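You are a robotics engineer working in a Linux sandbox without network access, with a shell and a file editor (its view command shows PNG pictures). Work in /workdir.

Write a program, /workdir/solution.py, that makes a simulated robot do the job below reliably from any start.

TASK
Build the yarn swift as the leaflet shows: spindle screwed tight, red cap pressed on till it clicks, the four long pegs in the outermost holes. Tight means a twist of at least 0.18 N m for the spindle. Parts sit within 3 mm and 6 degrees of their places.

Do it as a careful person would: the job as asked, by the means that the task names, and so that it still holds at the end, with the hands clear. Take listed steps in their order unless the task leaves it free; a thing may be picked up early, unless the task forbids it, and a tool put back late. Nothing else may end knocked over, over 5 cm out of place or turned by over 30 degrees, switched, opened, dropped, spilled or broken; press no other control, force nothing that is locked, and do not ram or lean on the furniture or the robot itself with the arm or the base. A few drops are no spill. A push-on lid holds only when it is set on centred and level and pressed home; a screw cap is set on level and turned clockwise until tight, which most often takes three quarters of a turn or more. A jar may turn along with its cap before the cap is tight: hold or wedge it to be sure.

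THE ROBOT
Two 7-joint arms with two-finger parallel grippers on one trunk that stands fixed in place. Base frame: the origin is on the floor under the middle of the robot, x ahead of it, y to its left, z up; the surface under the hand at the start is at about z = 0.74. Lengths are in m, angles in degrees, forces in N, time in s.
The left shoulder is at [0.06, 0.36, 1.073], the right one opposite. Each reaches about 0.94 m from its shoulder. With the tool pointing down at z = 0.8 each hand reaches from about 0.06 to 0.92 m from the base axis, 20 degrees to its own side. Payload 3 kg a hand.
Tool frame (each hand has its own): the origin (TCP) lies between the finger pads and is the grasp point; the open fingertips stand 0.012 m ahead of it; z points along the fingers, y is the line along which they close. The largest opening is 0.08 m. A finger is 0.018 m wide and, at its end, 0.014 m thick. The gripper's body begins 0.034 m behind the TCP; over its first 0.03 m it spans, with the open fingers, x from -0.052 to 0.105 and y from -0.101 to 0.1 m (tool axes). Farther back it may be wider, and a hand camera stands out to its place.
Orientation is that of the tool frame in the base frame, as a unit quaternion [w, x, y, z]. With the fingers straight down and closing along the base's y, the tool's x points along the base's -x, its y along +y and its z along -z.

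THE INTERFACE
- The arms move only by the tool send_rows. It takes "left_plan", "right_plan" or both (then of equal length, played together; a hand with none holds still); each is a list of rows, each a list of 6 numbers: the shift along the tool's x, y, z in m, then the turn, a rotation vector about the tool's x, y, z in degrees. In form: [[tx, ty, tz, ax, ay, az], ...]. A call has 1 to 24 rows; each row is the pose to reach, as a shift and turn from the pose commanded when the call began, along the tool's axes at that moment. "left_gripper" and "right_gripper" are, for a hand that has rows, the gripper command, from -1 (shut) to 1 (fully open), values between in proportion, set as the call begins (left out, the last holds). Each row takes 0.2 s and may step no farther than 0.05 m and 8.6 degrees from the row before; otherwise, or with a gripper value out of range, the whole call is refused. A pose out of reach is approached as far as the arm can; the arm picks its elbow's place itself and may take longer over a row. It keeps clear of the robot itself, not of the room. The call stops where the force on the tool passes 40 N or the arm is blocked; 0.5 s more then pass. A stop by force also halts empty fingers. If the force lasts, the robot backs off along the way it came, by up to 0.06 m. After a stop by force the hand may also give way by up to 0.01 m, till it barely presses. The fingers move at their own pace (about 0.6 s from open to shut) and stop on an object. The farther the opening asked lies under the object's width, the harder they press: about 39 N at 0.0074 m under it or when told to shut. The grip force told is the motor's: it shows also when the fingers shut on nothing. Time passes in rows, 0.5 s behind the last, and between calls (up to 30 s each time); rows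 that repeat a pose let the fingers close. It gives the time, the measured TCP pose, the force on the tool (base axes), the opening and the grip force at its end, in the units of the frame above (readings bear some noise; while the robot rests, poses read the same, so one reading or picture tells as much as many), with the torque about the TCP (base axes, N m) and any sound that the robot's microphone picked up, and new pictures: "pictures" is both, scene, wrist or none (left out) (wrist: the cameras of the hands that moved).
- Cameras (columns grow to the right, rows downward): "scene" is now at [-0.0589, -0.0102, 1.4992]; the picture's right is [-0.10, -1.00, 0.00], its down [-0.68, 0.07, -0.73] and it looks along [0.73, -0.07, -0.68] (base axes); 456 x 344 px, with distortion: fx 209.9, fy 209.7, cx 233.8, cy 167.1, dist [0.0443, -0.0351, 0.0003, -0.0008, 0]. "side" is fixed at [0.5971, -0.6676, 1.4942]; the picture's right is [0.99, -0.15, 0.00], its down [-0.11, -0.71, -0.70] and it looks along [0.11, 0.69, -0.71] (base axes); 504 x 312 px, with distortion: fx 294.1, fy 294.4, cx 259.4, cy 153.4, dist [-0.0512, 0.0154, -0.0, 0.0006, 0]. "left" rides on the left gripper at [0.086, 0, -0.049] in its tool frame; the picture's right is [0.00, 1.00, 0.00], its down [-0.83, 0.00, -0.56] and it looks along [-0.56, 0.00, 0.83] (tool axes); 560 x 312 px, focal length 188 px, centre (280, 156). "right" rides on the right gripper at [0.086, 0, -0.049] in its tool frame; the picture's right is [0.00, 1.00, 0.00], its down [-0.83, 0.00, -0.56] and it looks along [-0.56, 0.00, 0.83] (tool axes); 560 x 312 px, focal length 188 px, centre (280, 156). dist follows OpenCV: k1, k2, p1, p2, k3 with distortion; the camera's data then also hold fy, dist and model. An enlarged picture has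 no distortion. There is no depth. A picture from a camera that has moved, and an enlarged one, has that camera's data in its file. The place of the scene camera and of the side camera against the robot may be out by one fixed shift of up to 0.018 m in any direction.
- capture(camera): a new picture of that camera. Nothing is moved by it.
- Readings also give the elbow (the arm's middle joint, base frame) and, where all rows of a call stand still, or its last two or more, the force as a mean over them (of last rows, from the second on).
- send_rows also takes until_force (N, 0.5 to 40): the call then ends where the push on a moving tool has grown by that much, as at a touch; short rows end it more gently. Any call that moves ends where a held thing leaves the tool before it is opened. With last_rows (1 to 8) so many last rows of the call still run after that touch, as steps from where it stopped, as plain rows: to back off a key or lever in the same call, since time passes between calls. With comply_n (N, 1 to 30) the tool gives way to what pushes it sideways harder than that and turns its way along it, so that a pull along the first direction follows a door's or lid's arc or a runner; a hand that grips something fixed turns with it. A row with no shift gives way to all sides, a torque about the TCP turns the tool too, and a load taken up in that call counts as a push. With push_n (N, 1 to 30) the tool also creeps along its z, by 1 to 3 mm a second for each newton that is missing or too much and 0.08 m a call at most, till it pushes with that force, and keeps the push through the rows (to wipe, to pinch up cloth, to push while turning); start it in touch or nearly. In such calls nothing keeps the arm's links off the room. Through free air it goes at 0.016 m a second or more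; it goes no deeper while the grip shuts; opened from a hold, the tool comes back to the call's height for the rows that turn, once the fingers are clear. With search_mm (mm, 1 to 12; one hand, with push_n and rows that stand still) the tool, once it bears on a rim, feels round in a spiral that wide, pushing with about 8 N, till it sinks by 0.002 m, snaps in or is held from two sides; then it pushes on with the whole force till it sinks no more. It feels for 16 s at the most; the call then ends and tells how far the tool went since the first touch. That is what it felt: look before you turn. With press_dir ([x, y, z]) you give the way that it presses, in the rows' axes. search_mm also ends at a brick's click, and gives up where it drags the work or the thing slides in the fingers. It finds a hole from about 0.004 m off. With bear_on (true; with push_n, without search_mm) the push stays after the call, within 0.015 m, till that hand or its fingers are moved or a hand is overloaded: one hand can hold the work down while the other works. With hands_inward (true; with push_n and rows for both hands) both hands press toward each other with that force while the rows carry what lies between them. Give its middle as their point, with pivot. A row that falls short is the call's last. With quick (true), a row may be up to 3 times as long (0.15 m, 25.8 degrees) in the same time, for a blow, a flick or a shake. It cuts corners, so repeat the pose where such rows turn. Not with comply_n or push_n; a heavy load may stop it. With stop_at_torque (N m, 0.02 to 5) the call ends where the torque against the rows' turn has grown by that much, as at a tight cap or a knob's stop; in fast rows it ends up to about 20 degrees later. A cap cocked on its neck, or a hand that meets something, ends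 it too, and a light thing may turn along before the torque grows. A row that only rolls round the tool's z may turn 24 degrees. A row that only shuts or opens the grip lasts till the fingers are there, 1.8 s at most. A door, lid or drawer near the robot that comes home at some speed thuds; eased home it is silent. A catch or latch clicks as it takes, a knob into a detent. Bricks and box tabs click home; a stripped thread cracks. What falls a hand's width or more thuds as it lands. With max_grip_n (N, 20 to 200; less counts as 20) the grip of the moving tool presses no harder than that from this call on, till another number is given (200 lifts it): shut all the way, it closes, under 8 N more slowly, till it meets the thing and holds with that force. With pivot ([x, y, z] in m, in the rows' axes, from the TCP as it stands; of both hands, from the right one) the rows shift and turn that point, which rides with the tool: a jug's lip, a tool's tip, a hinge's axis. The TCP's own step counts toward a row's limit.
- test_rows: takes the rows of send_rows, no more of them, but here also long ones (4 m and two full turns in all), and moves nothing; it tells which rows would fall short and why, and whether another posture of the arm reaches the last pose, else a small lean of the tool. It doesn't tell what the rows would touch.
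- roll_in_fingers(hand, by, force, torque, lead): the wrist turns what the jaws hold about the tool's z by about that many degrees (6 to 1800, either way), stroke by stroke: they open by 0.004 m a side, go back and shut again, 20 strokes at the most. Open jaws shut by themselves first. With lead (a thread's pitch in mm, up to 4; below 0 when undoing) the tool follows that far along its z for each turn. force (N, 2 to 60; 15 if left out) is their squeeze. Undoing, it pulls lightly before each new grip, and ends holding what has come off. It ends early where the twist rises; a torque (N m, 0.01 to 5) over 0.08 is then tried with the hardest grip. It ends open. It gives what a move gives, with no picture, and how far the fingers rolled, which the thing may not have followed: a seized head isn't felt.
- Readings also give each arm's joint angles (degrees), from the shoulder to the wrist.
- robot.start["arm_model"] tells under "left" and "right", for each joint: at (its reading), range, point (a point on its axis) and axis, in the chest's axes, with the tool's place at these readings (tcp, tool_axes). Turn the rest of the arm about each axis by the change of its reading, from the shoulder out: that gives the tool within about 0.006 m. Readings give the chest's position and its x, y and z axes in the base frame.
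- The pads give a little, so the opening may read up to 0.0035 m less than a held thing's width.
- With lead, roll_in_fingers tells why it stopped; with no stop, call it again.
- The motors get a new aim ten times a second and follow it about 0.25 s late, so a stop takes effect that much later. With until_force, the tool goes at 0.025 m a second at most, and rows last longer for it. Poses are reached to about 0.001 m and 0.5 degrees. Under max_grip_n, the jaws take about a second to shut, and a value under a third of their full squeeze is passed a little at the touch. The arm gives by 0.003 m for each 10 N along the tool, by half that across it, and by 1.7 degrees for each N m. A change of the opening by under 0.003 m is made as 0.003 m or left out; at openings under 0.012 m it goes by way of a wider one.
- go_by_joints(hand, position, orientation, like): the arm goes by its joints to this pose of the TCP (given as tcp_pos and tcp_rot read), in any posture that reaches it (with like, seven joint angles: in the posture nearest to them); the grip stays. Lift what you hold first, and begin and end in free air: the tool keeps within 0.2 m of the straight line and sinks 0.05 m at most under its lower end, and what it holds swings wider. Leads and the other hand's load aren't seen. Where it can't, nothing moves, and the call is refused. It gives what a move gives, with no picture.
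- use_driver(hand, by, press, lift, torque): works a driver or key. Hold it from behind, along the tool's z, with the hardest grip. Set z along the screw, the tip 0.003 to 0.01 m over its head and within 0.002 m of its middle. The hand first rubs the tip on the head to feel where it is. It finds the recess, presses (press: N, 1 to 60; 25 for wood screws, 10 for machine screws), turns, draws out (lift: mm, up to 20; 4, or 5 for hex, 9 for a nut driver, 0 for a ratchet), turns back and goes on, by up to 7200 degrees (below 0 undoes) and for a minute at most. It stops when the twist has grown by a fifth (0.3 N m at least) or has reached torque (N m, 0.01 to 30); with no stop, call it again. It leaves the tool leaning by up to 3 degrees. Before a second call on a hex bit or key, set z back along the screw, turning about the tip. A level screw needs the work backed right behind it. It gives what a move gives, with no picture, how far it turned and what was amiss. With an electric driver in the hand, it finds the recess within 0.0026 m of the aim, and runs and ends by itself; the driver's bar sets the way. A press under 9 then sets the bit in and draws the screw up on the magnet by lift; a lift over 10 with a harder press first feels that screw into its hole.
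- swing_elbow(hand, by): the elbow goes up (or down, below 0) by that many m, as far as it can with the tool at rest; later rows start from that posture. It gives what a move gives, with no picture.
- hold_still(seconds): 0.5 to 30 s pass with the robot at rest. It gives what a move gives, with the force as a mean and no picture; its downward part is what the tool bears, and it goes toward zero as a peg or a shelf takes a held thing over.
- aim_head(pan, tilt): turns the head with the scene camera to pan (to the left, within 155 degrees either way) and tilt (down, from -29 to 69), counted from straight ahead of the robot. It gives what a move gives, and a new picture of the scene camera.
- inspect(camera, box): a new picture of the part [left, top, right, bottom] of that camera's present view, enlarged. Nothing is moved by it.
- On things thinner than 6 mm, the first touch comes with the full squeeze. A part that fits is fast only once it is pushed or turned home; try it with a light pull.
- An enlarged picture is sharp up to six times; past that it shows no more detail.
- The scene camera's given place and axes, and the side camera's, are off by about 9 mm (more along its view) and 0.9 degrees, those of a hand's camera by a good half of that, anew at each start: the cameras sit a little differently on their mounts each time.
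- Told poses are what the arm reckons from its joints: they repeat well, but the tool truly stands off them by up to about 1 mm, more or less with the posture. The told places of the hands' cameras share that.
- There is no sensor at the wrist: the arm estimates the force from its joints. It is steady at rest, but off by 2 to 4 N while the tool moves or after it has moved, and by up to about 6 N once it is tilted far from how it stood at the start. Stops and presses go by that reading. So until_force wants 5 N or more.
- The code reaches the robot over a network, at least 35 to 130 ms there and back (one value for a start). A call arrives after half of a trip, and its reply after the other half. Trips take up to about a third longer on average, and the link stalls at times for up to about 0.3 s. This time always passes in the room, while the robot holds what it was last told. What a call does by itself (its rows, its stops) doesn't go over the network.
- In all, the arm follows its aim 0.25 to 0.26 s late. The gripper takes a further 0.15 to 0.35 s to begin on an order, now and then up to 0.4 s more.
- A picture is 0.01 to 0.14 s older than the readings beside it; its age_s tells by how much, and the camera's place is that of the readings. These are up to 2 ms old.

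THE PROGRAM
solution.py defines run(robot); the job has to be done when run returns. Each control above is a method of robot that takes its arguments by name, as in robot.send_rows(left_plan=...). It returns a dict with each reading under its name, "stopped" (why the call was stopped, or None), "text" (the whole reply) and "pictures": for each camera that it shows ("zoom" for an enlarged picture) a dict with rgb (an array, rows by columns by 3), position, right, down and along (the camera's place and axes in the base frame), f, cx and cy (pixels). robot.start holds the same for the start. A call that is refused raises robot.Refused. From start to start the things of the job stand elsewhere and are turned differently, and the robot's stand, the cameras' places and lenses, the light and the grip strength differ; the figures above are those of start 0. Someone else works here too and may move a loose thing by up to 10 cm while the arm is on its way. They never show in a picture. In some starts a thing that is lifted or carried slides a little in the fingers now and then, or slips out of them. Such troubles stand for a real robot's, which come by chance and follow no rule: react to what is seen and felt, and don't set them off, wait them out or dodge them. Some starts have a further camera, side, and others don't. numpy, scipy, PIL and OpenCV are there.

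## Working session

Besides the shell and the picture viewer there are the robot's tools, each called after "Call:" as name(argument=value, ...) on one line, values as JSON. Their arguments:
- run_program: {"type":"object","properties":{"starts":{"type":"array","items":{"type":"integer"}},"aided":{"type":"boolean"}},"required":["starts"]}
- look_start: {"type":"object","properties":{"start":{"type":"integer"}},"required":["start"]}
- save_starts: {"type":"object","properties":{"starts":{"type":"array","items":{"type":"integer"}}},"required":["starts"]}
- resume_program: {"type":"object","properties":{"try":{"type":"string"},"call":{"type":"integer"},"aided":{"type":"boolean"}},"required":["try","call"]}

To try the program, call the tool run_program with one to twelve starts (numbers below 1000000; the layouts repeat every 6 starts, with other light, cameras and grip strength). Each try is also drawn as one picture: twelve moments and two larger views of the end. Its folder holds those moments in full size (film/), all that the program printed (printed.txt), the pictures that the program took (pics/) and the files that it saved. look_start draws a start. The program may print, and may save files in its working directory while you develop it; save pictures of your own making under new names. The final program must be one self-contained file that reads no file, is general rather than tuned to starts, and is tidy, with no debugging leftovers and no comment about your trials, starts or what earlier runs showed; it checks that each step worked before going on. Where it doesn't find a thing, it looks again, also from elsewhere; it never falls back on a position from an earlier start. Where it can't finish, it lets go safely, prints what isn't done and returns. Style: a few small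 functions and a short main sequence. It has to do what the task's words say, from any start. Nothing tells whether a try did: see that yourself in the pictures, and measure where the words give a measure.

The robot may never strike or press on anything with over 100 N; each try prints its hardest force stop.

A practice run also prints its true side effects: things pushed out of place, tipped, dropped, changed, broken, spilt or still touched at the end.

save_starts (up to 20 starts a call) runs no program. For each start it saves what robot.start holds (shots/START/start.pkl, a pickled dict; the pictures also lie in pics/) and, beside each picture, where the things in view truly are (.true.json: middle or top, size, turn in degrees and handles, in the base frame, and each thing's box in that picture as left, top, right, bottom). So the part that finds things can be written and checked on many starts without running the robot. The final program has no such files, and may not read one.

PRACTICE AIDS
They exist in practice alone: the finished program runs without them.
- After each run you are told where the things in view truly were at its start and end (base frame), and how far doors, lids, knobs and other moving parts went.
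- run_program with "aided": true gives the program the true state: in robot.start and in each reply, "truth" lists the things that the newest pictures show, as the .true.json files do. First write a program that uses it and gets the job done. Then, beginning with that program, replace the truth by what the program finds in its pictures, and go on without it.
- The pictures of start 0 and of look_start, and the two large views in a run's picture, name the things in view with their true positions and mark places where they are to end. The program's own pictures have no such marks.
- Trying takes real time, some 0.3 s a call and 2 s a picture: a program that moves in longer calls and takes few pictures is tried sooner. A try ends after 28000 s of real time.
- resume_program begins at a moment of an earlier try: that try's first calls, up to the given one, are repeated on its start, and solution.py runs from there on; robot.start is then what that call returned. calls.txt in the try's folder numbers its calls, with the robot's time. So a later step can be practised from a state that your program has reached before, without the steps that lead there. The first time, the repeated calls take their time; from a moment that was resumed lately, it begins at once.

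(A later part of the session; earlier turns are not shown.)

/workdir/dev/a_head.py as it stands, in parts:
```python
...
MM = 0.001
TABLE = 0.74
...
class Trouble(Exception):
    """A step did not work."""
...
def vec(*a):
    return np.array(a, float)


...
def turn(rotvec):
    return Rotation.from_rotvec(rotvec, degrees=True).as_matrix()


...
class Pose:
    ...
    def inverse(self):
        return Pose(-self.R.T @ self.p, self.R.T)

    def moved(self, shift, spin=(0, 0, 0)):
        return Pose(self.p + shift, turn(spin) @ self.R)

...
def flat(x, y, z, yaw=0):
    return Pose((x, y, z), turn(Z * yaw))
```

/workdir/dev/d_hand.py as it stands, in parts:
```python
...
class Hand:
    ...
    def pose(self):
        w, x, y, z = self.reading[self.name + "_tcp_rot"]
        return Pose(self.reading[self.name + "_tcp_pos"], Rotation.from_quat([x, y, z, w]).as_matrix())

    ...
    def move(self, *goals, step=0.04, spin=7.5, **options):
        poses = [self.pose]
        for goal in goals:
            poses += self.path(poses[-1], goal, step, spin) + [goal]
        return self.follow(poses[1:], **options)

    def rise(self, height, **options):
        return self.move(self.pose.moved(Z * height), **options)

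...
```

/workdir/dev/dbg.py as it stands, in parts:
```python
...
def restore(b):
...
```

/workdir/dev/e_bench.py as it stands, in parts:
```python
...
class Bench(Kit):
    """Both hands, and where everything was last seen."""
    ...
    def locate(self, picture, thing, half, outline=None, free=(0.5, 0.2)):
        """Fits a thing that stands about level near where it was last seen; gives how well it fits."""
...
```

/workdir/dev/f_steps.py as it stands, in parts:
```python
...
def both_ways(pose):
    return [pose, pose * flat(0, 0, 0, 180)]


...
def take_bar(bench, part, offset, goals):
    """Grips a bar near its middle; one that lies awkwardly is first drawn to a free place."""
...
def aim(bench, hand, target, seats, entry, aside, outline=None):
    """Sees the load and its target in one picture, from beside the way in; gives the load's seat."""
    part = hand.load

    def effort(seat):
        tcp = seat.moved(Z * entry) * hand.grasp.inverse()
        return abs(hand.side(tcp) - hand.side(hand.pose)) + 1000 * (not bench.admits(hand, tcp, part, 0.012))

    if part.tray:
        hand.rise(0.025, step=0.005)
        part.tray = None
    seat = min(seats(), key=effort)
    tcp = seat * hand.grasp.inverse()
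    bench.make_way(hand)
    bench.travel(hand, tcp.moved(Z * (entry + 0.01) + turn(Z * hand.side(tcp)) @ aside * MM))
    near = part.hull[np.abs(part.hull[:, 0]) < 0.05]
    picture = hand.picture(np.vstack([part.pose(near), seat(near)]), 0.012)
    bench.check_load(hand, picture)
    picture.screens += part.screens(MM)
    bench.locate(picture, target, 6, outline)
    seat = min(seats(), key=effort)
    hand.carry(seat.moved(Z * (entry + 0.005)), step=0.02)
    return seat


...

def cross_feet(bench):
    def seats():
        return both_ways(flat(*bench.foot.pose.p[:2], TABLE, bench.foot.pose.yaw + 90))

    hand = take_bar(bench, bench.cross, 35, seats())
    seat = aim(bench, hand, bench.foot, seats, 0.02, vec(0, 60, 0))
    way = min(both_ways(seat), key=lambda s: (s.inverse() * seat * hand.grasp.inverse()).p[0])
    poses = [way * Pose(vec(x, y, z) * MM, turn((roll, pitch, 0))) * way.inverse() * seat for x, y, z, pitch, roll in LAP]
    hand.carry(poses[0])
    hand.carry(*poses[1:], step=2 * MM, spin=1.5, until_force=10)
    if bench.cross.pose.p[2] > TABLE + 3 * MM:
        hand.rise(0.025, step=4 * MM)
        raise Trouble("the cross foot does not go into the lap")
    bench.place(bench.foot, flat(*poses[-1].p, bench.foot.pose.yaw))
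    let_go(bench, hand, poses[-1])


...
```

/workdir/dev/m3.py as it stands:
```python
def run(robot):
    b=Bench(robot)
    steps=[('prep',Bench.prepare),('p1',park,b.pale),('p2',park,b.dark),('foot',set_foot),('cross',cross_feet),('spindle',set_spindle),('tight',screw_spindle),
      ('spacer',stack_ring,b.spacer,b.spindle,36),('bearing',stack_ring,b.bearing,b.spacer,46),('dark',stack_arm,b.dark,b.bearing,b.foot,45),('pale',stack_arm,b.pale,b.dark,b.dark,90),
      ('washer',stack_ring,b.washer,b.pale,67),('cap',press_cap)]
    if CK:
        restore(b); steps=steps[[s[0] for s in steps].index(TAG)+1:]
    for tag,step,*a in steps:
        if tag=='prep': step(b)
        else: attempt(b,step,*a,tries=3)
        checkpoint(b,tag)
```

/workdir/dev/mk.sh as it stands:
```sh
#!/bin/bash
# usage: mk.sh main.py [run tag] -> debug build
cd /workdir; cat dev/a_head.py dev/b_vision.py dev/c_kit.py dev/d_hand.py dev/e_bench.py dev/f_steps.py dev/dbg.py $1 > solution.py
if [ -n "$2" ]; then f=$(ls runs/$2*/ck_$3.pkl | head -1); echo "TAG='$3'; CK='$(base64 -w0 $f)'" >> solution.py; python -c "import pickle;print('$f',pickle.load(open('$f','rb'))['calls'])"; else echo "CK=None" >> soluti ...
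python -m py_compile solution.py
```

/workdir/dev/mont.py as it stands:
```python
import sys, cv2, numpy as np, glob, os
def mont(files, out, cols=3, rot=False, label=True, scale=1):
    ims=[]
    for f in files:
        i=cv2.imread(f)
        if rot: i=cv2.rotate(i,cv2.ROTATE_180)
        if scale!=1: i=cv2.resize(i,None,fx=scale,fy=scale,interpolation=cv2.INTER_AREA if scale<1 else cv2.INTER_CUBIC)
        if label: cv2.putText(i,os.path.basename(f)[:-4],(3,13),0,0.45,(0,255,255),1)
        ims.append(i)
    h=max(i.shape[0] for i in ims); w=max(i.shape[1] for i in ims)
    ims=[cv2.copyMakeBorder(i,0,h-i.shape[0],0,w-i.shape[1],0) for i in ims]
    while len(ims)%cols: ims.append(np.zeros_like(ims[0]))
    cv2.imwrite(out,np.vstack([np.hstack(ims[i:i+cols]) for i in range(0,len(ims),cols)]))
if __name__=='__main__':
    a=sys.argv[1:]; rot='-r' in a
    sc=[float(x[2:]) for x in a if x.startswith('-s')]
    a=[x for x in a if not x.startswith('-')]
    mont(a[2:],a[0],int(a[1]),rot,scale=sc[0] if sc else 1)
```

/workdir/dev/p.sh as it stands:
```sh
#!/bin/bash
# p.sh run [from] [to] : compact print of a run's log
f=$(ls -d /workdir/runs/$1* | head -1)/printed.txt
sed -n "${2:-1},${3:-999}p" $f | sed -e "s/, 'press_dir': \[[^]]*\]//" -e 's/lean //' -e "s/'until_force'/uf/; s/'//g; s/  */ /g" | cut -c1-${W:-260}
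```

```bash
cd /workdir && cat > dev/m2.py <<'E'
LAP=[(42,3,30,0,12),(42,3,20.3,0,12),(42,-1.8,20.3,0,12),(42,-2.8,16,0,0),(42,-2.8,13,4,0),(2.5,-2.8,10.1,4,0),(-1.5,-2.8,10,4,0),(-2.6,-2.8,7,0,0),(-2.6,-2.8,0,0,0)]
def run(robot):
    b=Bench(robot); restore(b)
    seats=lambda: both_ways(flat(*b.foot.pose.p[:2],TABLE,b.foot.pose.yaw+90))
    h=take_bar(b,b.cross,35,seats())
    for off in ((0,0,0,0),(0,0,0,0),(1,1,0,0),(-1,-1,0,0),(1,-1,0,0.5),(-1,1,0,-0.5),(0,0,1,0),(0,0,-1,0),(0,0,0,0),(0,0,0,0)):
        seat=aim(b,h,b.foot,seats,0.02,vec(0,60,0)).moved(vec(*off[:3])*MM,Z*off[3])
        if (seat.inverse()*seat*h.grasp.inverse()).p[0]<0: S=seat*flat(0,0,0,180)
        else: S=seat
        back=S.inverse()*seat
        W=[S*Pose(vec(x,y,z)*MM,turn((r,p,0)))*back*h.grasp.inverse() for x,y,z,p,r in LAP]
        h.move(W[0]); r=h.move(*W[1:],step=2*MM,spin=1.5,until_force=10)
        print('RESULT',off,(S.inverse()*h.load.pose).p/MM,bool(r['stopped']),b.foot.pose.yaw)
        b.foot.pose=b.foot.pose.moved(S.R@vec(-2,-2,0)*MM)
        h.rise(0.031-h.load.pose.p[2]+TABLE,step=0.004)
E
dev/mk.sh dev/m2.py 029 foot
```

```text
runs/029_start3/ck_foot.pkl 63
```

Call:
resume_program(try="runs/029_start3", call=63)

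```text
start 3: the program ran to its end; ended at 320 s after 85 calls; force stops 0; side effects: swift cross is still touched; picture: runs/030_start3/film.png
truly, at the start (base frame, m): swift foot middle [0.815, 0.003, 0.75], turned -55.0 degrees; cross foot middle [0.802, 0.193, 0.75], turned 9.0 degrees; spacer ring middle [0.862, -0.242, 0.777], turned -100.0 degrees; bearing washer middle [0.851, -0.306, 0.774], turned -100.0 degrees; top washer middle [0.841, -0.36, 0.774], turned -100.0 degrees; dark swift arm middle [0.681, -0.11, 0.748], turned -89.0 degrees; pale swift arm middle [0.621, -0.006, 0.748], turned -90.0 degrees; skein peg middle [0.642, 0.313, 0.798], turned -100.0 degrees; skein peg middle [0.686, 0.305, 0.798], turned -100.0 degrees; skein peg middle [0.73, 0.297, 0.798], turned -100.0 degrees; skein peg middle [0.775, 0.289, 0.798], turned -100.0 degrees; yarn end peg middle [0.597, 0.321, 0.773], turned -100.0 degrees; spindle middle [0.79, -0.245, 0.786], turned -100.0 degrees; spindle cap middle [0.777, -0.324, 0.776], turned -100.0 degrees; peg holder middle [0.686, 0.305, 0.75], turned -100.0 degrees
truly, at the end (base frame, m): swift foot middle [0.649, -0.026, 0.75], turned -88.0 degrees; cross foot middle [0.693, -0.025, 0.784], turned 1.0 degrees; spacer ring middle [0.862, -0.242, 0.777], turned -100.0 degrees; bearing washer middle [0.851, -0.306, 0.774], turned -100.0 degrees; top washer middle [0.841, -0.36, 0.774], turned -100.0 degrees; dark swift arm middle [0.64, -0.439, 0.748], turned -91.0 degrees; pale swift arm middle [0.573, -0.438, 0.748], turned -90.0 degrees; skein peg middle [0.642, 0.313, 0.798], turned -100.0 degrees; skein peg middle [0.686, 0.305, 0.798], turned -100.0 degrees; skein peg middle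 [0.73, 0.297, 0.798], turned -100.0 degrees; skein peg middle [0.775, 0.289, 0.798], turned -100.0 degrees; yarn end peg middle [0.597, 0.321, 0.773], turned -100.0 degrees; spindle middle [0.79, -0.245, 0.786], turned -100.0 degrees; spindle cap middle [0.777, -0.324, 0.776], turned -100.0 degrees; parts board middle [0.818, -0.291, 0.758], turned -100.0 degrees; peg holder middle [0.686, 0.305, 0.75], turned -100.0 degrees
 q=1.00 (0.6701 -0.0649 0.7693 yaw 2.66 lean 1.04) 
  fit 8 swift foot q=0.98 (0.6669 -0.0047 0.7395 yaw 91.89 lean 0.22) 
   #93 t=186 l p=[ 0.7006 -0.0054  0.7645] F=[-0.1 -0.1 -2.1] T=[0.11, 0.01, 0.07] op=0.0397 {'until_force': 10} ['stopped in row 18 (left hand): touch']
RESULT (1, 1, 0, 0) [-2.2589 -2.7867  9.032 ] True 91.88615960801009
  fit 9 held cross foot q=0.97 (0.6676 -0.0664 0.7703 yaw 1.91 lean 0.98) 
  fit 10 swift foot q=0.99 (0.6653 -0.0062 0.7395 yaw 91.70 lean 0.24) 
   #100 t=200 l p=[ 0.7424 -0.0081  0.769 ] F=[ 0.9  0.2 -1.1] T=[-0.02, 0.09, -0.04] op=0.0397 {'until_force': 10} ['stopped in row 7 (left hand): touch']
RESULT (-1, -1, 0, 0) [42.1769 -3.3099 15.9518] True 91.70211785691586
  fit 11 held cross foot q=0.99 (0.6651 -0.0678 0.7712 yaw 1.64 lean 1.87) 
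  fit 12 swift foot q=0.99 (0.6644 -0.0108 0.7394 yaw 91.79 lean 0.24) 
   #108 t=220 l p=[ 0.6976 -0.0133  0.764 ] F=[-0.1  0.4 -1.8] T=[-0.1, -0.01, 0.08] op=0.0397 {'until_force': 10} ['stopped in row 18 (left hand): touch']
RESULT (1, -1, 0, 0.5) [-2.6607 -2.7312  8.2706] True 91.79278006165892
  fit 13 held cross foot q=0.97 (0.6651 -0.0728 0.7700 yaw 1.78 lean 0.18) 
  fit 14 swift foot q=0.99 (0.6635 -0.0140 0.7394 yaw 92.16 lean 0.19) 
RESULT (-1, 1, 0, -0.5) [-2.8498 -2.4345  0.0058] False 92.15535462675409
  fit 15 held cross foot q=1.00 (0.6643 -0.0759 0.7700 yaw 2.11 lean 0.66) 
  fit 16 swift foot q=0.98 (0.6605 -0.0153 0.7395 yaw 91.37 lean 0.18) 
   #124 t=262 l p=[ 0.6928 -0.0175  0.7653] F=[ 1.2  1.2 -0.9] T=[0.02, 0.11, 0.08] op=0.0397 {'until_force': 10} ['stopped in row 17 (left hand): touch']
RESULT (0, 0, 1, 0) [-2.5239 -2.9737  8.6258] True 91.36695594840711
  fit 17 held cross foot q=0.99 (0.6604 -0.0772 0.7697 yaw 1.45 lean 0.37) 
  fit 18 swift foot q=0.99 (0.6595 -0.0173 0.7394 yaw 91.09 lean 0.24) 
RESULT (0, 0, -1, 0) [-2.3746 -3.1699  0.8055] False 91.08613219097238
  fit 19 held cross foot q=0.97 (0.6586 -0.0791 0.7703 yaw 0.80 lean 0.22) 
  fit 20 swift foot q=0.99 (0.6576 -0.0197 0.7395 yaw 90.93 lean 0.30) 
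RESULT (0, 0, 0, 0) [-2.4343 -2.6279  0.3032] False 90.93270195704099
  fit 21 held cross foot q=0.99 (0.6565 -0.0815 0.7706 yaw 0.71 lean 0.20) 
  fit 22 swift foot q=0.99 (0.6553 -0.0218 0.7395 yaw 90.48 lean 0.24) 
   #147 t=318 l p=[ 0.7274 -0.0237  0.7676] F=[-0.6 -1.9 -1.7] T=[0.27, 0.05, -0.05] op=0.0397 {'until_force': 10} ['stopped in row 10 (left hand): touch']
RESULT (0, 0, 0, 0) [36.3515 -2.5596 14.3102] True 90.48309376055961
```

```bash
cd /workdir && dev/p.sh 030 | grep -v "fit " | cut -c1-170 | head -30
```

```text
 #77 t=144 l p=[ 0.726 -0.0015 0.7673] F=[-0.2 1.6 4.8] T=[0.01, 0.88, 0.08] op=0.0397 {uf: 10} [stopped in row 19 (left hand): touch]
RESULT (0, 0, 0, 0) [14.5038 -2.5068 13.9224] True 90.25622170550545
RESULT (0, 0, 0, 0) [-2.8326 -2.2548 1.0504] False 92.38387827207472
 #93 t=186 l p=[ 0.7006 -0.0054 0.7645] F=[-0.1 -0.1 -2.1] T=[0.11, 0.01, 0.07] op=0.0397 {uf: 10} [stopped in row 18 (left hand): touch]
RESULT (1, 1, 0, 0) [-2.2589 -2.7867 9.032 ] True 91.88615960801009
 #100 t=200 l p=[ 0.7424 -0.0081 0.769 ] F=[ 0.9 0.2 -1.1] T=[-0.02, 0.09, -0.04] op=0.0397 {uf: 10} [stopped in row 7 (left hand): touch]
RESULT (-1, -1, 0, 0) [42.1769 -3.3099 15.9518] True 91.70211785691586
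 #108 t=220 l p=[ 0.6976 -0.0133 0.764 ] F=[-0.1 0.4 -1.8] T=[-0.1, -0.01, 0.08] op=0.0397 {uf: 10} [stopped in row 18 (left hand): touch]
RESULT (1, -1, 0, 0.5) [-2.6607 -2.7312 8.2706] True 91.79278006165892
RESULT (-1, 1, 0, -0.5) [-2.8498 -2.4345 0.0058] False 92.15535462675409
 #124 t=262 l p=[ 0.6928 -0.0175 0.7653] F=[ 1.2 1.2 -0.9] T=[0.02, 0.11, 0.08] op=0.0397 {uf: 10} [stopped in row 17 (left hand): touch]
RESULT (0, 0, 1, 0) [-2.5239 -2.9737 8.6258] True 91.36695594840711
RESULT (0, 0, -1, 0) [-2.3746 -3.1699 0.8055] False 91.08613219097238
RESULT (0, 0, 0, 0) [-2.4343 -2.6279 0.3032] False 90.93270195704099
 #147 t=318 l p=[ 0.7274 -0.0237 0.7676] F=[-0.6 -1.9 -1.7] T=[0.27, 0.05, -0.05] op=0.0397 {uf: 10} [stopped in row 10 (left hand): touch]
RESULT (0, 0, 0, 0) [36.3515 -2.5596 14.3102] True 90.48309376055961
```

```bash
cd /workdir && python - <<'E'
s=open('dev/m2.py').read()
a=s.index('LAP='); b=s.index('def run')
s='LAP=[(42,3,30,0,10),(42,3,20,0,10),(42,-2,20,0,10),(42,-9,16.5,0,0),(42,-9,13,4,0),(2.5,-9,10,4,0),(-2,-9,9.8,4,0),(-9,-9,8,0,0),(-9,-9,0,0,0)]\n'+s[b:]
s=s.replace("S.R@vec(-2,-2,0)*MM","S.R@vec(-8*((S.inverse()*h.load.pose).p[0]<0),-8,0)*MM").replace("h.move(W[0]); r=","h.move(W[0]); r=").replace("        print('RESULT'","        print('RESULT'")
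s=s.replace("def run(robot):","def run(robot):\n    globals()['log_fit']=lambda *a: None")
s=s.replace("        back=","        if len(OUT)%2: S=S*Pose((0,0,0),np.diag([1,-1,1]))\n        OUT.append(0)\n        back=")
open('dev/m2.py','w').write('OUT=[]\n'+s)
E
dev/mk.sh dev/m2.py 029 foot
```

```text
runs/029_start3/ck_foot.pkl 63
```

Call:
resume_program(try="runs/029_start3", call=63)

```text
start 3: the program ran to its end; ended at 344 s after 86 calls; force stops 0; side effects: swift cross is still touched; picture: runs/031_start3/film.png
truly, at the start (base frame, m): swift foot middle [0.815, 0.003, 0.75], turned -55.0 degrees; cross foot middle [0.802, 0.193, 0.75], turned 9.0 degrees; spacer ring middle [0.862, -0.242, 0.777], turned -100.0 degrees; bearing washer middle [0.851, -0.306, 0.774], turned -100.0 degrees; top washer middle [0.841, -0.36, 0.774], turned -100.0 degrees; dark swift arm middle [0.681, -0.11, 0.748], turned -89.0 degrees; pale swift arm middle [0.621, -0.006, 0.748], turned -90.0 degrees; skein peg middle [0.642, 0.313, 0.798], turned -100.0 degrees; skein peg middle [0.686, 0.305, 0.798], turned -100.0 degrees; skein peg middle [0.73, 0.297, 0.798], turned -100.0 degrees; skein peg middle [0.775, 0.289, 0.798], turned -100.0 degrees; yarn end peg middle [0.597, 0.321, 0.773], turned -100.0 degrees; spindle middle [0.79, -0.245, 0.786], turned -100.0 degrees; spindle cap middle [0.777, -0.324, 0.776], turned -100.0 degrees; peg holder middle [0.686, 0.305, 0.75], turned -100.0 degrees
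truly, at the end (base frame, m): swift foot middle [0.588, 0.005, 0.75], turned -91.0 degrees; cross foot middle [0.588, 0.005, 0.781], turned -1.0 degrees; spacer ring middle [0.862, -0.242, 0.777], turned -100.0 degrees; bearing washer middle [0.851, -0.306, 0.774], turned -100.0 degrees; top washer middle [0.841, -0.36, 0.774], turned -100.0 degrees; dark swift arm middle [0.64, -0.439, 0.748], turned -91.0 degrees; pale swift arm middle [0.573, -0.438, 0.748], turned -90.0 degrees; skein peg middle [0.686, 0.305, 0.798], turned -100.0 degrees; skein peg middle [0.73, 0.297, 0.798], turned -100.0 degrees; skein peg middle [0.775, 0.289, 0.798], turned -100.0 degrees; spindle middle [0.79, -0.245, 0.786], turned -100.0 degrees; spindle cap middle [0.777, -0.324, 0.776], turned -100.0 degrees; peg holder middle [0.686, 0.305, 0.75], turned -100.0 degrees; parts board middle [0.818, -0.291, 0.758], turned -100.0 degrees
RESULT (0, 0, 0, 0) [-9.1393 -8.1836 -0.284 ] False 90.23017108839824
RESULT (0, 0, 0, 0) [-9.0051 -8.8717 -0.1763] False 90.05004399039358
RESULT (1, 1, 0, 0) [-9.2543 -9.3046 -0.2904] False 89.90719717395973
RESULT (-1, -1, 0, 0) [-8.4871 -8.0809 -0.0112] False 89.69540980435015
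RESULT (1, -1, 0, 0.5) [-9.498  -8.7688  0.1147] False 89.65667578468056
RESULT (-1, 1, 0, -0.5) [-8.6194 -9.0444  0.6739] False 89.8876659189397
RESULT (0, 0, 1, 0) [-9.2931 -8.7313 -0.5831] False 89.39895196332668
RESULT (0, 0, -1, 0) [-8.5839 -9.2381  0.7702] False 89.23180326324079
RESULT (0, 0, 0, 0) [-9.3907 -9.0212  0.0981] False 88.8885085056049
RESULT (0, 0, 0, 0) [-9.0287 -9.3748  0.3446] False 88.58430019509291
```

```bash
cd /workdir && python - <<'E'
s=open('dev/f_steps.py').read()
a=s.index('LAP = '); b=s.index('def cross_feet(')
s=s[:a]+'''LAP = [(42, 3, 30, 0, 10), (42, 3, 20, 0, 10), (42, -2, 20, 0, 10), (42, -9, 16.5, 0, 0), (42, -9, 13, 4, 0),
       (2.5, -9, 10, 4, 0), (-2, -9, 9.8, 4, 0), (-9, -9, 8, 0, 0), (-9, -9, 0, 0, 0)]


'''+s[b:]
s=s.replace("way = min(both_ways(seat), key=","way = max(both_ways(seat), key=")
s=s.replace('''        hand.rise(0.025, step=4 * MM)
        raise Trouble("the cross foot does not go into the lap")''','''        hand.rise(0.025, step=4 * MM)
        raise Trouble("the cross foot does not go into the lap")''')
s=s.replace("bench.locate(picture, target, 6, outline)","bench.locate(picture, target, 6 if target.is_round else 12, outline)")
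open('dev/f_steps.py','w').write(s)
E
dev/mk.sh dev/m3.py 029 foot
```

```text
runs/029_start3/ck_foot.pkl 63
```

Call:
resume_program(try="runs/029_start3", call=63, aided=true)

```text
start 3: the program crashed; ended at 788 s after 294 calls; force stops 0; side effects: swift arm dark is still touched; picture: runs/032_start3/film.png
truly, at the start (base frame, m): swift foot middle [0.815, 0.003, 0.75], turned -55.0 degrees; cross foot middle [0.802, 0.193, 0.75], turned 9.0 degrees; spacer ring middle [0.862, -0.242, 0.777], turned -100.0 degrees; bearing washer middle [0.851, -0.306, 0.774], turned -100.0 degrees; top washer middle [0.841, -0.36, 0.774], turned -100.0 degrees; dark swift arm middle [0.681, -0.11, 0.748], turned -89.0 degrees; pale swift arm middle [0.621, -0.006, 0.748], turned -90.0 degrees; skein peg middle [0.642, 0.313, 0.798], turned -100.0 degrees; skein peg middle [0.686, 0.305, 0.798], turned -100.0 degrees; skein peg middle [0.73, 0.297, 0.798], turned -100.0 degrees; skein peg middle [0.775, 0.289, 0.798], turned -100.0 degrees; yarn end peg middle [0.597, 0.321, 0.773], turned -100.0 degrees; spindle middle [0.79, -0.245, 0.786], turned -100.0 degrees; spindle cap middle [0.777, -0.324, 0.776], turned -100.0 degrees; peg holder middle [0.686, 0.305, 0.75], turned -100.0 degrees
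truly, at the end (base frame, m): swift foot middle [0.677, 0.002, 0.75], turned -86.0 degrees; cross foot middle [0.677, 0.002, 0.75], turned 4.0 degrees; spacer ring middle [0.678, 0.002, 0.781], turned -98.0 degrees; bearing washer middle [0.677, 0.002, 0.788], turned -98.0 degrees; top washer middle [0.863, -0.376, 0.766], turned -45.0 degrees; dark swift arm middle [0.647, -0.03, 0.84], turned -45.0 degrees; pale swift arm middle [0.573, -0.438, 0.748], turned -90.0 degrees; skein peg middle [0.642, 0.313, 0.798], turned -100.0 degrees; skein peg middle [0.686, 0.305, 0.798], turned -100.0 degrees; skein peg middle [0.73, 0.297, 0.798], turned -100.0 degrees; skein peg middle [0.775, 0.289, 0.798], turned -100.0 degrees; yarn end peg middle [0.597, 0.321, 0.773], turned -100.0 degrees; spindle middle [0.677, 0.002, 0.782], turned -97.0 degrees; spindle cap middle [0.777, -0.326, 0.776], turned -100.0 degrees; parts board middle [0.818, -0.294, 0.758], turned -100.0 degrees; peg holder middle [0.686, 0.305, 0.75], turned -100.0 degrees
 0.776 yaw -98.0 tilt 0
   eased 4
  fit 19 bearing washer q=0.81 (0.6777 0.0003 0.7854 yaw -99.95 lean 3.98) true [0.677, 0.002] bot 0.786 yaw -98.0 tilt 0
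CHECKPOINT bearing 337
  fit 20 dark arm q=1.00 (0.6392 -0.4394 0.7397 yaw 89.71 lean 0.07) true [0.64, -0.439] bot 0.740 yaw -91.0 tilt 0
  fit 21 held dark arm q=1.00 (0.6390 -0.4393 0.7405 yaw 89.72 lean 0.23) true [0.639, -0.439] bot 0.740 yaw -91.0 tilt 0
  fit 22 held dark arm q=0.97 (0.6463 -0.0314 0.8316 yaw 135.00 lean 0.61) true [0.647, -0.03] bot 0.831 yaw -45.0 tilt 0
  fit 23 bearing washer q=0.58 (0.6747 0.0008 0.7856 yaw -101.30 lean 3.96) true [0.677, 0.002] bot 0.786 yaw -98.0 tilt 0
stack_arm: the bearing washer is not seen where it should be
   survey parts board ['0.71', '0.33', '0.42', '0.16', '0.36']
   survey pale arm ['0.00', '0.36']
  fit 24 held dark arm q=0.97 (0.6460 -0.0317 0.8312 yaw 135.39 lean 0.57) true [0.646, -0.031] bot 0.829 yaw -45.0 tilt 1
  fit 25 bearing washer q=0.57 (0.6750 0.0008 0.7853 yaw -100.59 lean 3.92) true [0.677, 0.002] bot 0.786 yaw -98.0 tilt 0
stack_arm: the bearing washer is not seen where it should be
   survey parts board ['0.30', '0.27', '0.24', '0.38', '0.16']
   survey pale arm ['0.45', '0.55']
   survey peg holder ['0.37']
  fit 26 held dark arm q=0.99 (0.6464 -0.0309 0.8317 yaw 135.39 lean 0.10) true [0.647, -0.03] bot 0.831 yaw -45.0 tilt 0
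  fit 27 bearing washer q=0.59 (0.6748 0.0010 0.7856 yaw -101.76 lean 3.96) true [0.677, 0.002] bot 0.786 yaw -98.0 tilt 0
stack_arm: the bearing washer is not seen where it should be
Traceback (most recent call last):
  File "solution.py", line 1120, in run
    else: attempt(b,step,*a,tries=3)
          ~~~~~~~^^^^^^^^^^^^^^^^^^^
  File "solution.py", line 1051, in attempt
    return step(bench, *parts)
  File "solution.py", line 1025, in stack_arm
    seat = aim(bench, hand, below, seats, entry, vec(0, 45, 0), on_shaft(below))
  File "solution.py", line 896, in aim
    bench.locate(picture, target, 6 if target.is_round else 12, outline)
    ~~~~~~~~~~~~^^^^^^^^^^^^^^^^^^^^^^^^^^^^^^^^^^^^^^^^^^^^^^^^^^^^^^^^
  File "solution.py", line 729, in locate
    raise Trouble(f"the {thing.name} is not seen where it should be")
<run_path>.Trouble: the bearing washer is not seen where it should be
```

```bash
cd /workdir && dev/p.sh 032 | cut -c1-150 | head -70
```

```text
 fit 1 cross foot q=1.00 (0.8024 0.1938 0.7396 yaw 8.81 0.20) true [0.802, 0.193] bot 0.740 yaw 9.0 tilt 0
 fit 2 held cross foot q=1.00 (0.8024 0.1933 0.7399 yaw 8.66 0.33) true [0.802, 0.193] bot 0.740 yaw 9.0 tilt 0
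 fit 3 held cross foot q=0.98 (0.6769 -0.0606 0.7677 yaw 0.37 3.12) true [0.676, -0.061] bot 0.762 yaw 1.0 tilt 3
 fit 4 swift foot q=0.99 (0.6757 0.0006 0.7394 yaw 90.20 0.22) true [0.675, 0.0] bot 0.740 yaw -89.0 tilt 0
 fit 5 cross foot q=1.00 (0.6669 -0.0088 0.7396 yaw 0.36 0.18) true [0.667, -0.009] bot 0.740 yaw 1.0 tilt 0
CHECKPOINT cross 79
 fit 6 spindle q=0.83 (0.7888 -0.2464 0.7454 yaw -98.56 0.23) true [0.79, -0.245] bot 0.746 yaw -100.0 tilt 0
 fit 7 held spindle q=0.86 (0.7896 -0.2465 0.7471 yaw -98.56 0.87) true [0.79, -0.245] bot 0.746 yaw -100.0 tilt 0
 fit 8 held spindle q=0.95 (0.6413 -0.0119 0.7710 yaw -99.82 0.66) true [0.641, -0.011] bot 0.771 yaw -101.0 tilt 1
 fit 9 cross foot q=1.00 (0.6664 -0.0107 0.7391 yaw 1.01 0.18) true [0.667, -0.009] bot 0.740 yaw 1.0 tilt 0
 eased 6
CHECKPOINT spindle 103
 #119 t=230 r p=[ 0.6678 -0.0092 0.8014] F=[-1.3 0.2 2.5] T=[-0.04, -0.06, 0.12] op=0.0080 {push_n: 15, stop_at_torque: 0.2} [stopped in row 6 (right 
 #124 t=241 r p=[ 0.6684 -0.0091 0.7814] F=[-1.5 -2.3 20.7] T=[-0.13, 0.34, 0.18] op=0.0282 {push_n: 20} []
 #125 t=247 r p=[ 0.6681 -0.0093 0.7816] F=[-2. -4.6 19.3] T=[-0.11, 0.38, -0.01] op=0.0282 {push_n: 20, stop_at_torque: 0.4} []
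 #145 t=295 r p=[ 0.669 -0.0086 0.8015] F=[-0.5 0.2 1.9] T=[-0.08, 0.19, 0.11] op=0.0080 {push_n: 15, stop_at_torque: 0.2} [stopped in row 8 (right ha
 #150 t=306 r p=[ 0.6693 -0.0093 0.7822] F=[-2.4 -0.8 20.7] T=[-0.29, 0.41, 0.13] op=0.0288 {push_n: 20} []
 #151 t=312 r p=[ 0.6691 -0.009 0.7823] F=[-2.9 -3.2 19. ] T=[-0.06, 0.12, -0.07] op=0.0288 {push_n: 20, stop_at_torque: 0.4} []
 #161 t=333 r p=[ 0.6696 -0.0085 0.8016] F=[ 0.2 2.2 -0.5] T=[-0.16, -0.01, 0.13] op=0.0080 {push_n: 15, stop_at_torque: 0.2} [stopped in row 18 (righ
 #166 t=346 r p=[ 0.6695 -0.0085 0.7822] F=[-2.4 -2.4 20.9] T=[-0.17, 0.21, 0.12] op=0.0285 {push_n: 20} []
 #167 t=352 r p=[ 0.6694 -0.008 0.7823] F=[-2.3 -2.1 19.3] T=[-0.12, 0.28, 0.09] op=0.0285 {push_n: 20, stop_at_torque: 0.4} []
 #188 t=412 r p=[ 0.6703 -0.0047 0.8023] F=[0. 1. 1.9] T=[-0.16, 0.11, 0.16] op=0.0077 {push_n: 15, stop_at_torque: 0.2} [stopped in row 14 (right han
 #194 t=429 r p=[ 0.6711 -0.0054 0.7819] F=[-1.5 -1.9 21. ] T=[-0.17, 0.45, -0.03] op=0.0285 {push_n: 20} []
 #195 t=435 r p=[ 0.6709 -0.0053 0.7819] F=[-4.3 -5.1 20. ] T=[-0.03, 0.13, 0.05] op=0.0285 {push_n: 20, stop_at_torque: 0.4} []
screw_spindle: the spindle does not get tight
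 #208 t=466 r p=[ 0.6708 -0.0044 0.8016] F=[0.3 1.4 2.1] T=[0.07, -0.1, 0.15] op=0.0080 {push_n: 15, stop_at_torque: 0.2} [stopped in row 5 (right han
 #214 t=481 r p=[ 0.6711 -0.0041 0.7819] F=[-2.6 -1.1 19.8] T=[-0.38, 0.1, 0.03] op=0.0282 {push_n: 20} []
 #215 t=486 r p=[ 0.6712 -0.0032 0.7822] F=[-4.6 -0.7 19.5] T=[-0.17, -0.03, -0.22] op=0.0282 {push_n: 20, stop_at_torque: 0.4} []
 #235 t=537 r p=[ 0.6714 -0.0008 0.8022] F=[-1.4 -0.4 2.1] T=[0.05, -0.18, 0.1] op=0.0080 {push_n: 15, stop_at_torque: 0.2} [stopped in row 5 (right h
 #240 t=548 r p=[ 0.6715 -0.0009 0.7817] F=[-3.4 -1.7 20.8] T=[-0.29, 0.33, 0.17] op=0.0285 {push_n: 20} []
 #241 t=554 r p=[ 0.6714 -0.0005 0.7816] F=[-3.5 -1.4 19.1] T=[-0.27, 0.04, -0.03] op=0.0282 {push_n: 20, stop_at_torque: 0.4} []
 #251 t=574 r p=[ 0.6722 -0.0012 0.8016] F=[0.8 0.5 1. ] T=[-0.09, 0.22, 0.26] op=0.0080 {push_n: 15, stop_at_torque: 0.2} [stopped in row 14 (right h
 #256 t=586 r p=[ 0.6718 -0.0019 0.7816] F=[-3. -1.9 19.5] T=[-0.27, 0.11, -0.02] op=0.0285 {push_n: 20} []
 #257 t=591 r p=[ 0.6717 -0.0012 0.7816] F=[-4.2 -2.9 20. ] T=[-0.04, 0.07, 0.1] op=0.0285 {push_n: 20, stop_at_torque: 0.4} []
 #267 t=609 r p=[ 0.6729 -0.0006 0.8022] F=[-0.4 1.4 0.1] T=[-0.26, -0.07, 0.04] op=0.0080 {push_n: 15, stop_at_torque: 0.2} [stopped in row 5 (right 
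 #272 t=620 r p=[ 0.6727 -0.0006 0.7819] F=[-3.6 -2. 19.6] T=[-0.32, 0.17, -0.11] op=0.0282 {push_n: 20} []
 #273 t=625 r p=[ 0.6726 -0.0007 0.7822] F=[-4. -2.5 21.3] T=[-0.31, 0.25, -0.35] op=0.0282 {push_n: 20, stop_at_torque: 0.4} []
screw_spindle: the spindle does not get tight
 #284 t=650 r p=[0.6752 0.0007 0.8018] F=[0.2 1.4 1.4] T=[-0.32, 0.09, -0.08] op=0.0080 {push_n: 15, stop_at_torque: 0.2} [stopped in row 11 (right ha
 #290 t=666 r p=[0.676 0.0004 0.7819] F=[-5. -2.9 20.1] T=[-0.29, -0.09, -0.11] op=0.0282 {push_n: 20} []
 #291 t=667 r p=[0.6761 0.0006 0.7817] F=[-0.7 1.6 1. ] T=[-0.21, -0.14, -0.17] op=0.0282 {push_n: 20, stop_at_torque: 0.4} [stopped in row 3 (right h
CHECKPOINT tight 293
 fit 10 spacer ring q=0.85 (0.8616 -0.2439 0.7716 yaw -101.85 0.15) true [0.862, -0.242] bot 0.772 yaw -100.0 tilt 0
 fit 11 held spacer ring q=0.83 (0.8610 -0.2442 0.7712 yaw -101.81 1.01) true [0.862, -0.243] bot 0.772 yaw -100.0 tilt 0
 fit 12 held spacer ring q=0.84 (0.6470 -0.0032 0.8300 yaw -99.76 2.06) true [0.647, -0.002] bot 0.831 yaw -98.0 tilt 1
 fit 13 spindle q=0.81 (0.6774 -0.0002 0.7418 yaw 0.00 0.39) true [0.677, 0.001] bot 0.742 yaw -97.0 tilt 0
 eased 6
 fit 14 spacer ring q=0.84 (0.6780 -0.0001 0.7751 yaw -100.00 0.90) true [0.678, 0.002] bot 0.776 yaw -98.0 tilt 0
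CHECKPOINT spacer 315
 fit 15 bearing washer q=0.95 (0.8501 -0.3078 0.7718 yaw -102.32 0.09) true [0.851, -0.306] bot 0.772 yaw -100.0 tilt 0
 fit 16 held bearing washer q=0.90 (0.8508 -0.3107 0.7715 yaw -102.32 0.67) true [0.851, -0.31] bot 0.772 yaw -100.0 tilt 0
 fit 17 held bearing washer q=0.81 (0.6482 -0.0020 0.8324 yaw -99.91 0.38) true [0.648, -0.001] bot 0.832 yaw -98.0 tilt 1
 fit 18 spacer ring q=0.76 (0.6780 0.0005 0.7748 yaw -100.27 0.78) true [0.678, 0.002] bot 0.776 yaw -98.0 tilt 0
 eased 4
 fit 19 bearing washer q=0.81 (0.6777 0.0003 0.7854 yaw -99.95 3.98) true [0.677, 0.002] bot 0.786 yaw -98.0 tilt 0
CHECKPOINT bearing 337
 fit 20 dark arm q=1.00 (0.6392 -0.4394 0.7397 yaw 89.71 0.07) true [0.64, -0.439] bot 0.740 yaw -91.0 tilt 0
 fit 21 held dark arm q=1.00 (0.6390 -0.4393 0.7405 yaw 89.72 0.23) true [0.639, -0.439] bot 0.740 yaw -91.0 tilt 0
 fit 22 held dark arm q=0.97 (0.6463 -0.0314 0.8316 yaw 135.00 0.61) true [0.647, -0.03] bot 0.831 yaw -45.0 tilt 0
 fit 23 bearing washer q=0.58 (0.6747 0.0008 0.7856 yaw -101.30 3.96) true [0.677, 0.002] bot 0.786 yaw -98.0 tilt 0
stack_arm: the bearing washer is not seen where it should be
 survey parts board [0.71, 0.33, 0.42, 0.16, 0.36]
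 survey pale arm [0.00, 0.36]
 fit 24 held dark arm q=0.97 (0.6460 -0.0317 0.8312 yaw 135.39 0.57) true [0.646, -0.031] bot 0.829 yaw -45.0 tilt 1
 fit 25 bearing washer q=0.57 (0.6750 0.0008 0.7853 yaw -100.59 3.92) true [0.677, 0.002] bot 0.786 yaw -98.0 tilt 0
stack_arm: the bearing washer is not seen where it should be
 survey parts board [0.30, 0.27, 0.24, 0.38, 0.16]
 survey pale arm [0.45, 0.55]
 survey peg holder [0.37]
 fit 26 held dark arm q=0.99 (0.6464 -0.0309 0.8317 yaw 135.39 0.10) true [0.647, -0.03] bot 0.831 yaw -45.0 tilt 0
```

```bash
cd /workdir && python dev/mont.py pics/a.png 3 runs/032_start3/fit0{10,12,13,15,16,18,19,22,23}.jpg; grep -E "turn" runs/008*/printed.txt | cut -c1-150 | tail -12
```

```text
turn           t=303.4 r p=[ 0.6718 -0.0201  0.8005] yaw=-83.7 tilt=0.2 F=[-4.1 -3.2 13.8] T=[0.03, 0.03, 0.04] op=0.0078 gf=38.7
turn           t=320.2 r p=[ 0.6732 -0.0198  0.8003] yaw=91.8 tilt=0.1 F=[-2.8 -4.7 14.6] T=[0.08, 0.14, 0.12] op=0.0082 gf=38.4
turn           t=325.2 r p=[ 0.6728 -0.0195  0.7999] yaw=3.8 tilt=-0.5 F=[-1.  -0.8 14.7] T=[0.11, 0.29, -0.07] op=0.0082 gf=38.9
turn           t=329.4 r p=[ 0.6728 -0.0196  0.7997] yaw=-47.4 tilt=-0.1 F=[-0.3 -0.6  1.5] T=[-0.08, 0.0, -0.05] op=0.0082 gf=38.5
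turn           t=331.0 r p=[ 0.6741 -0.0184  0.7996] yaw=-51.0 tilt=-0.1 F=[-2.4 -2.1 14.3] T=[-0.13, 0.07, 0.21] op=0.0082 gf=39.2
turn           t=332.4 r p=[ 0.6741 -0.0184  0.7995] yaw=-55.2 tilt=0.0 F=[-4.1 -1.3 15.7] T=[-0.21, 0.12, 0.24] op=0.0082 gf=38.9
turn           t=333.8 r p=[ 0.6741 -0.0182  0.7994] yaw=-59.1 tilt=-0.0 F=[-3.3 -2.9 14.2] T=[0.1, 0.18, 0.2] op=0.0078 gf=38.5
turn           t=335.1 r p=[ 0.6741 -0.0181  0.7994] yaw=-62.9 tilt=0.1 F=[-3.6 -3.1 15.1] T=[-0.02, -0.01, 0.23] op=0.0078 gf=38.8
turn           t=336.5 r p=[ 0.6741 -0.0181  0.7993] yaw=-67.2 tilt=0.1 F=[-2.9 -0.9 12.6] T=[0.05, 0.09, 0.37] op=0.0078 gf=39.1
turn           t=337.9 r p=[ 0.6742 -0.018   0.7992] yaw=-70.8 tilt=0.2 F=[-1.4 -0.6 15.3] T=[-0.24, 0.28, 0.32] op=0.0082 gf=39.2
turn           t=339.3 r p=[ 0.6742 -0.0179  0.7991] yaw=-75.0 tilt=0.2 F=[-4.  -0.6 14.3] T=[-0.12, 0.01, 0.23] op=0.0082 gf=38.9
turn           t=340.7 r p=[ 0.6744 -0.0178  0.799 ] yaw=-79.3 tilt=0.4 F=[-1.7  0.4 14.4] T=[-0.19, 0.14, 0.16] op=0.0078 gf=39.2
```

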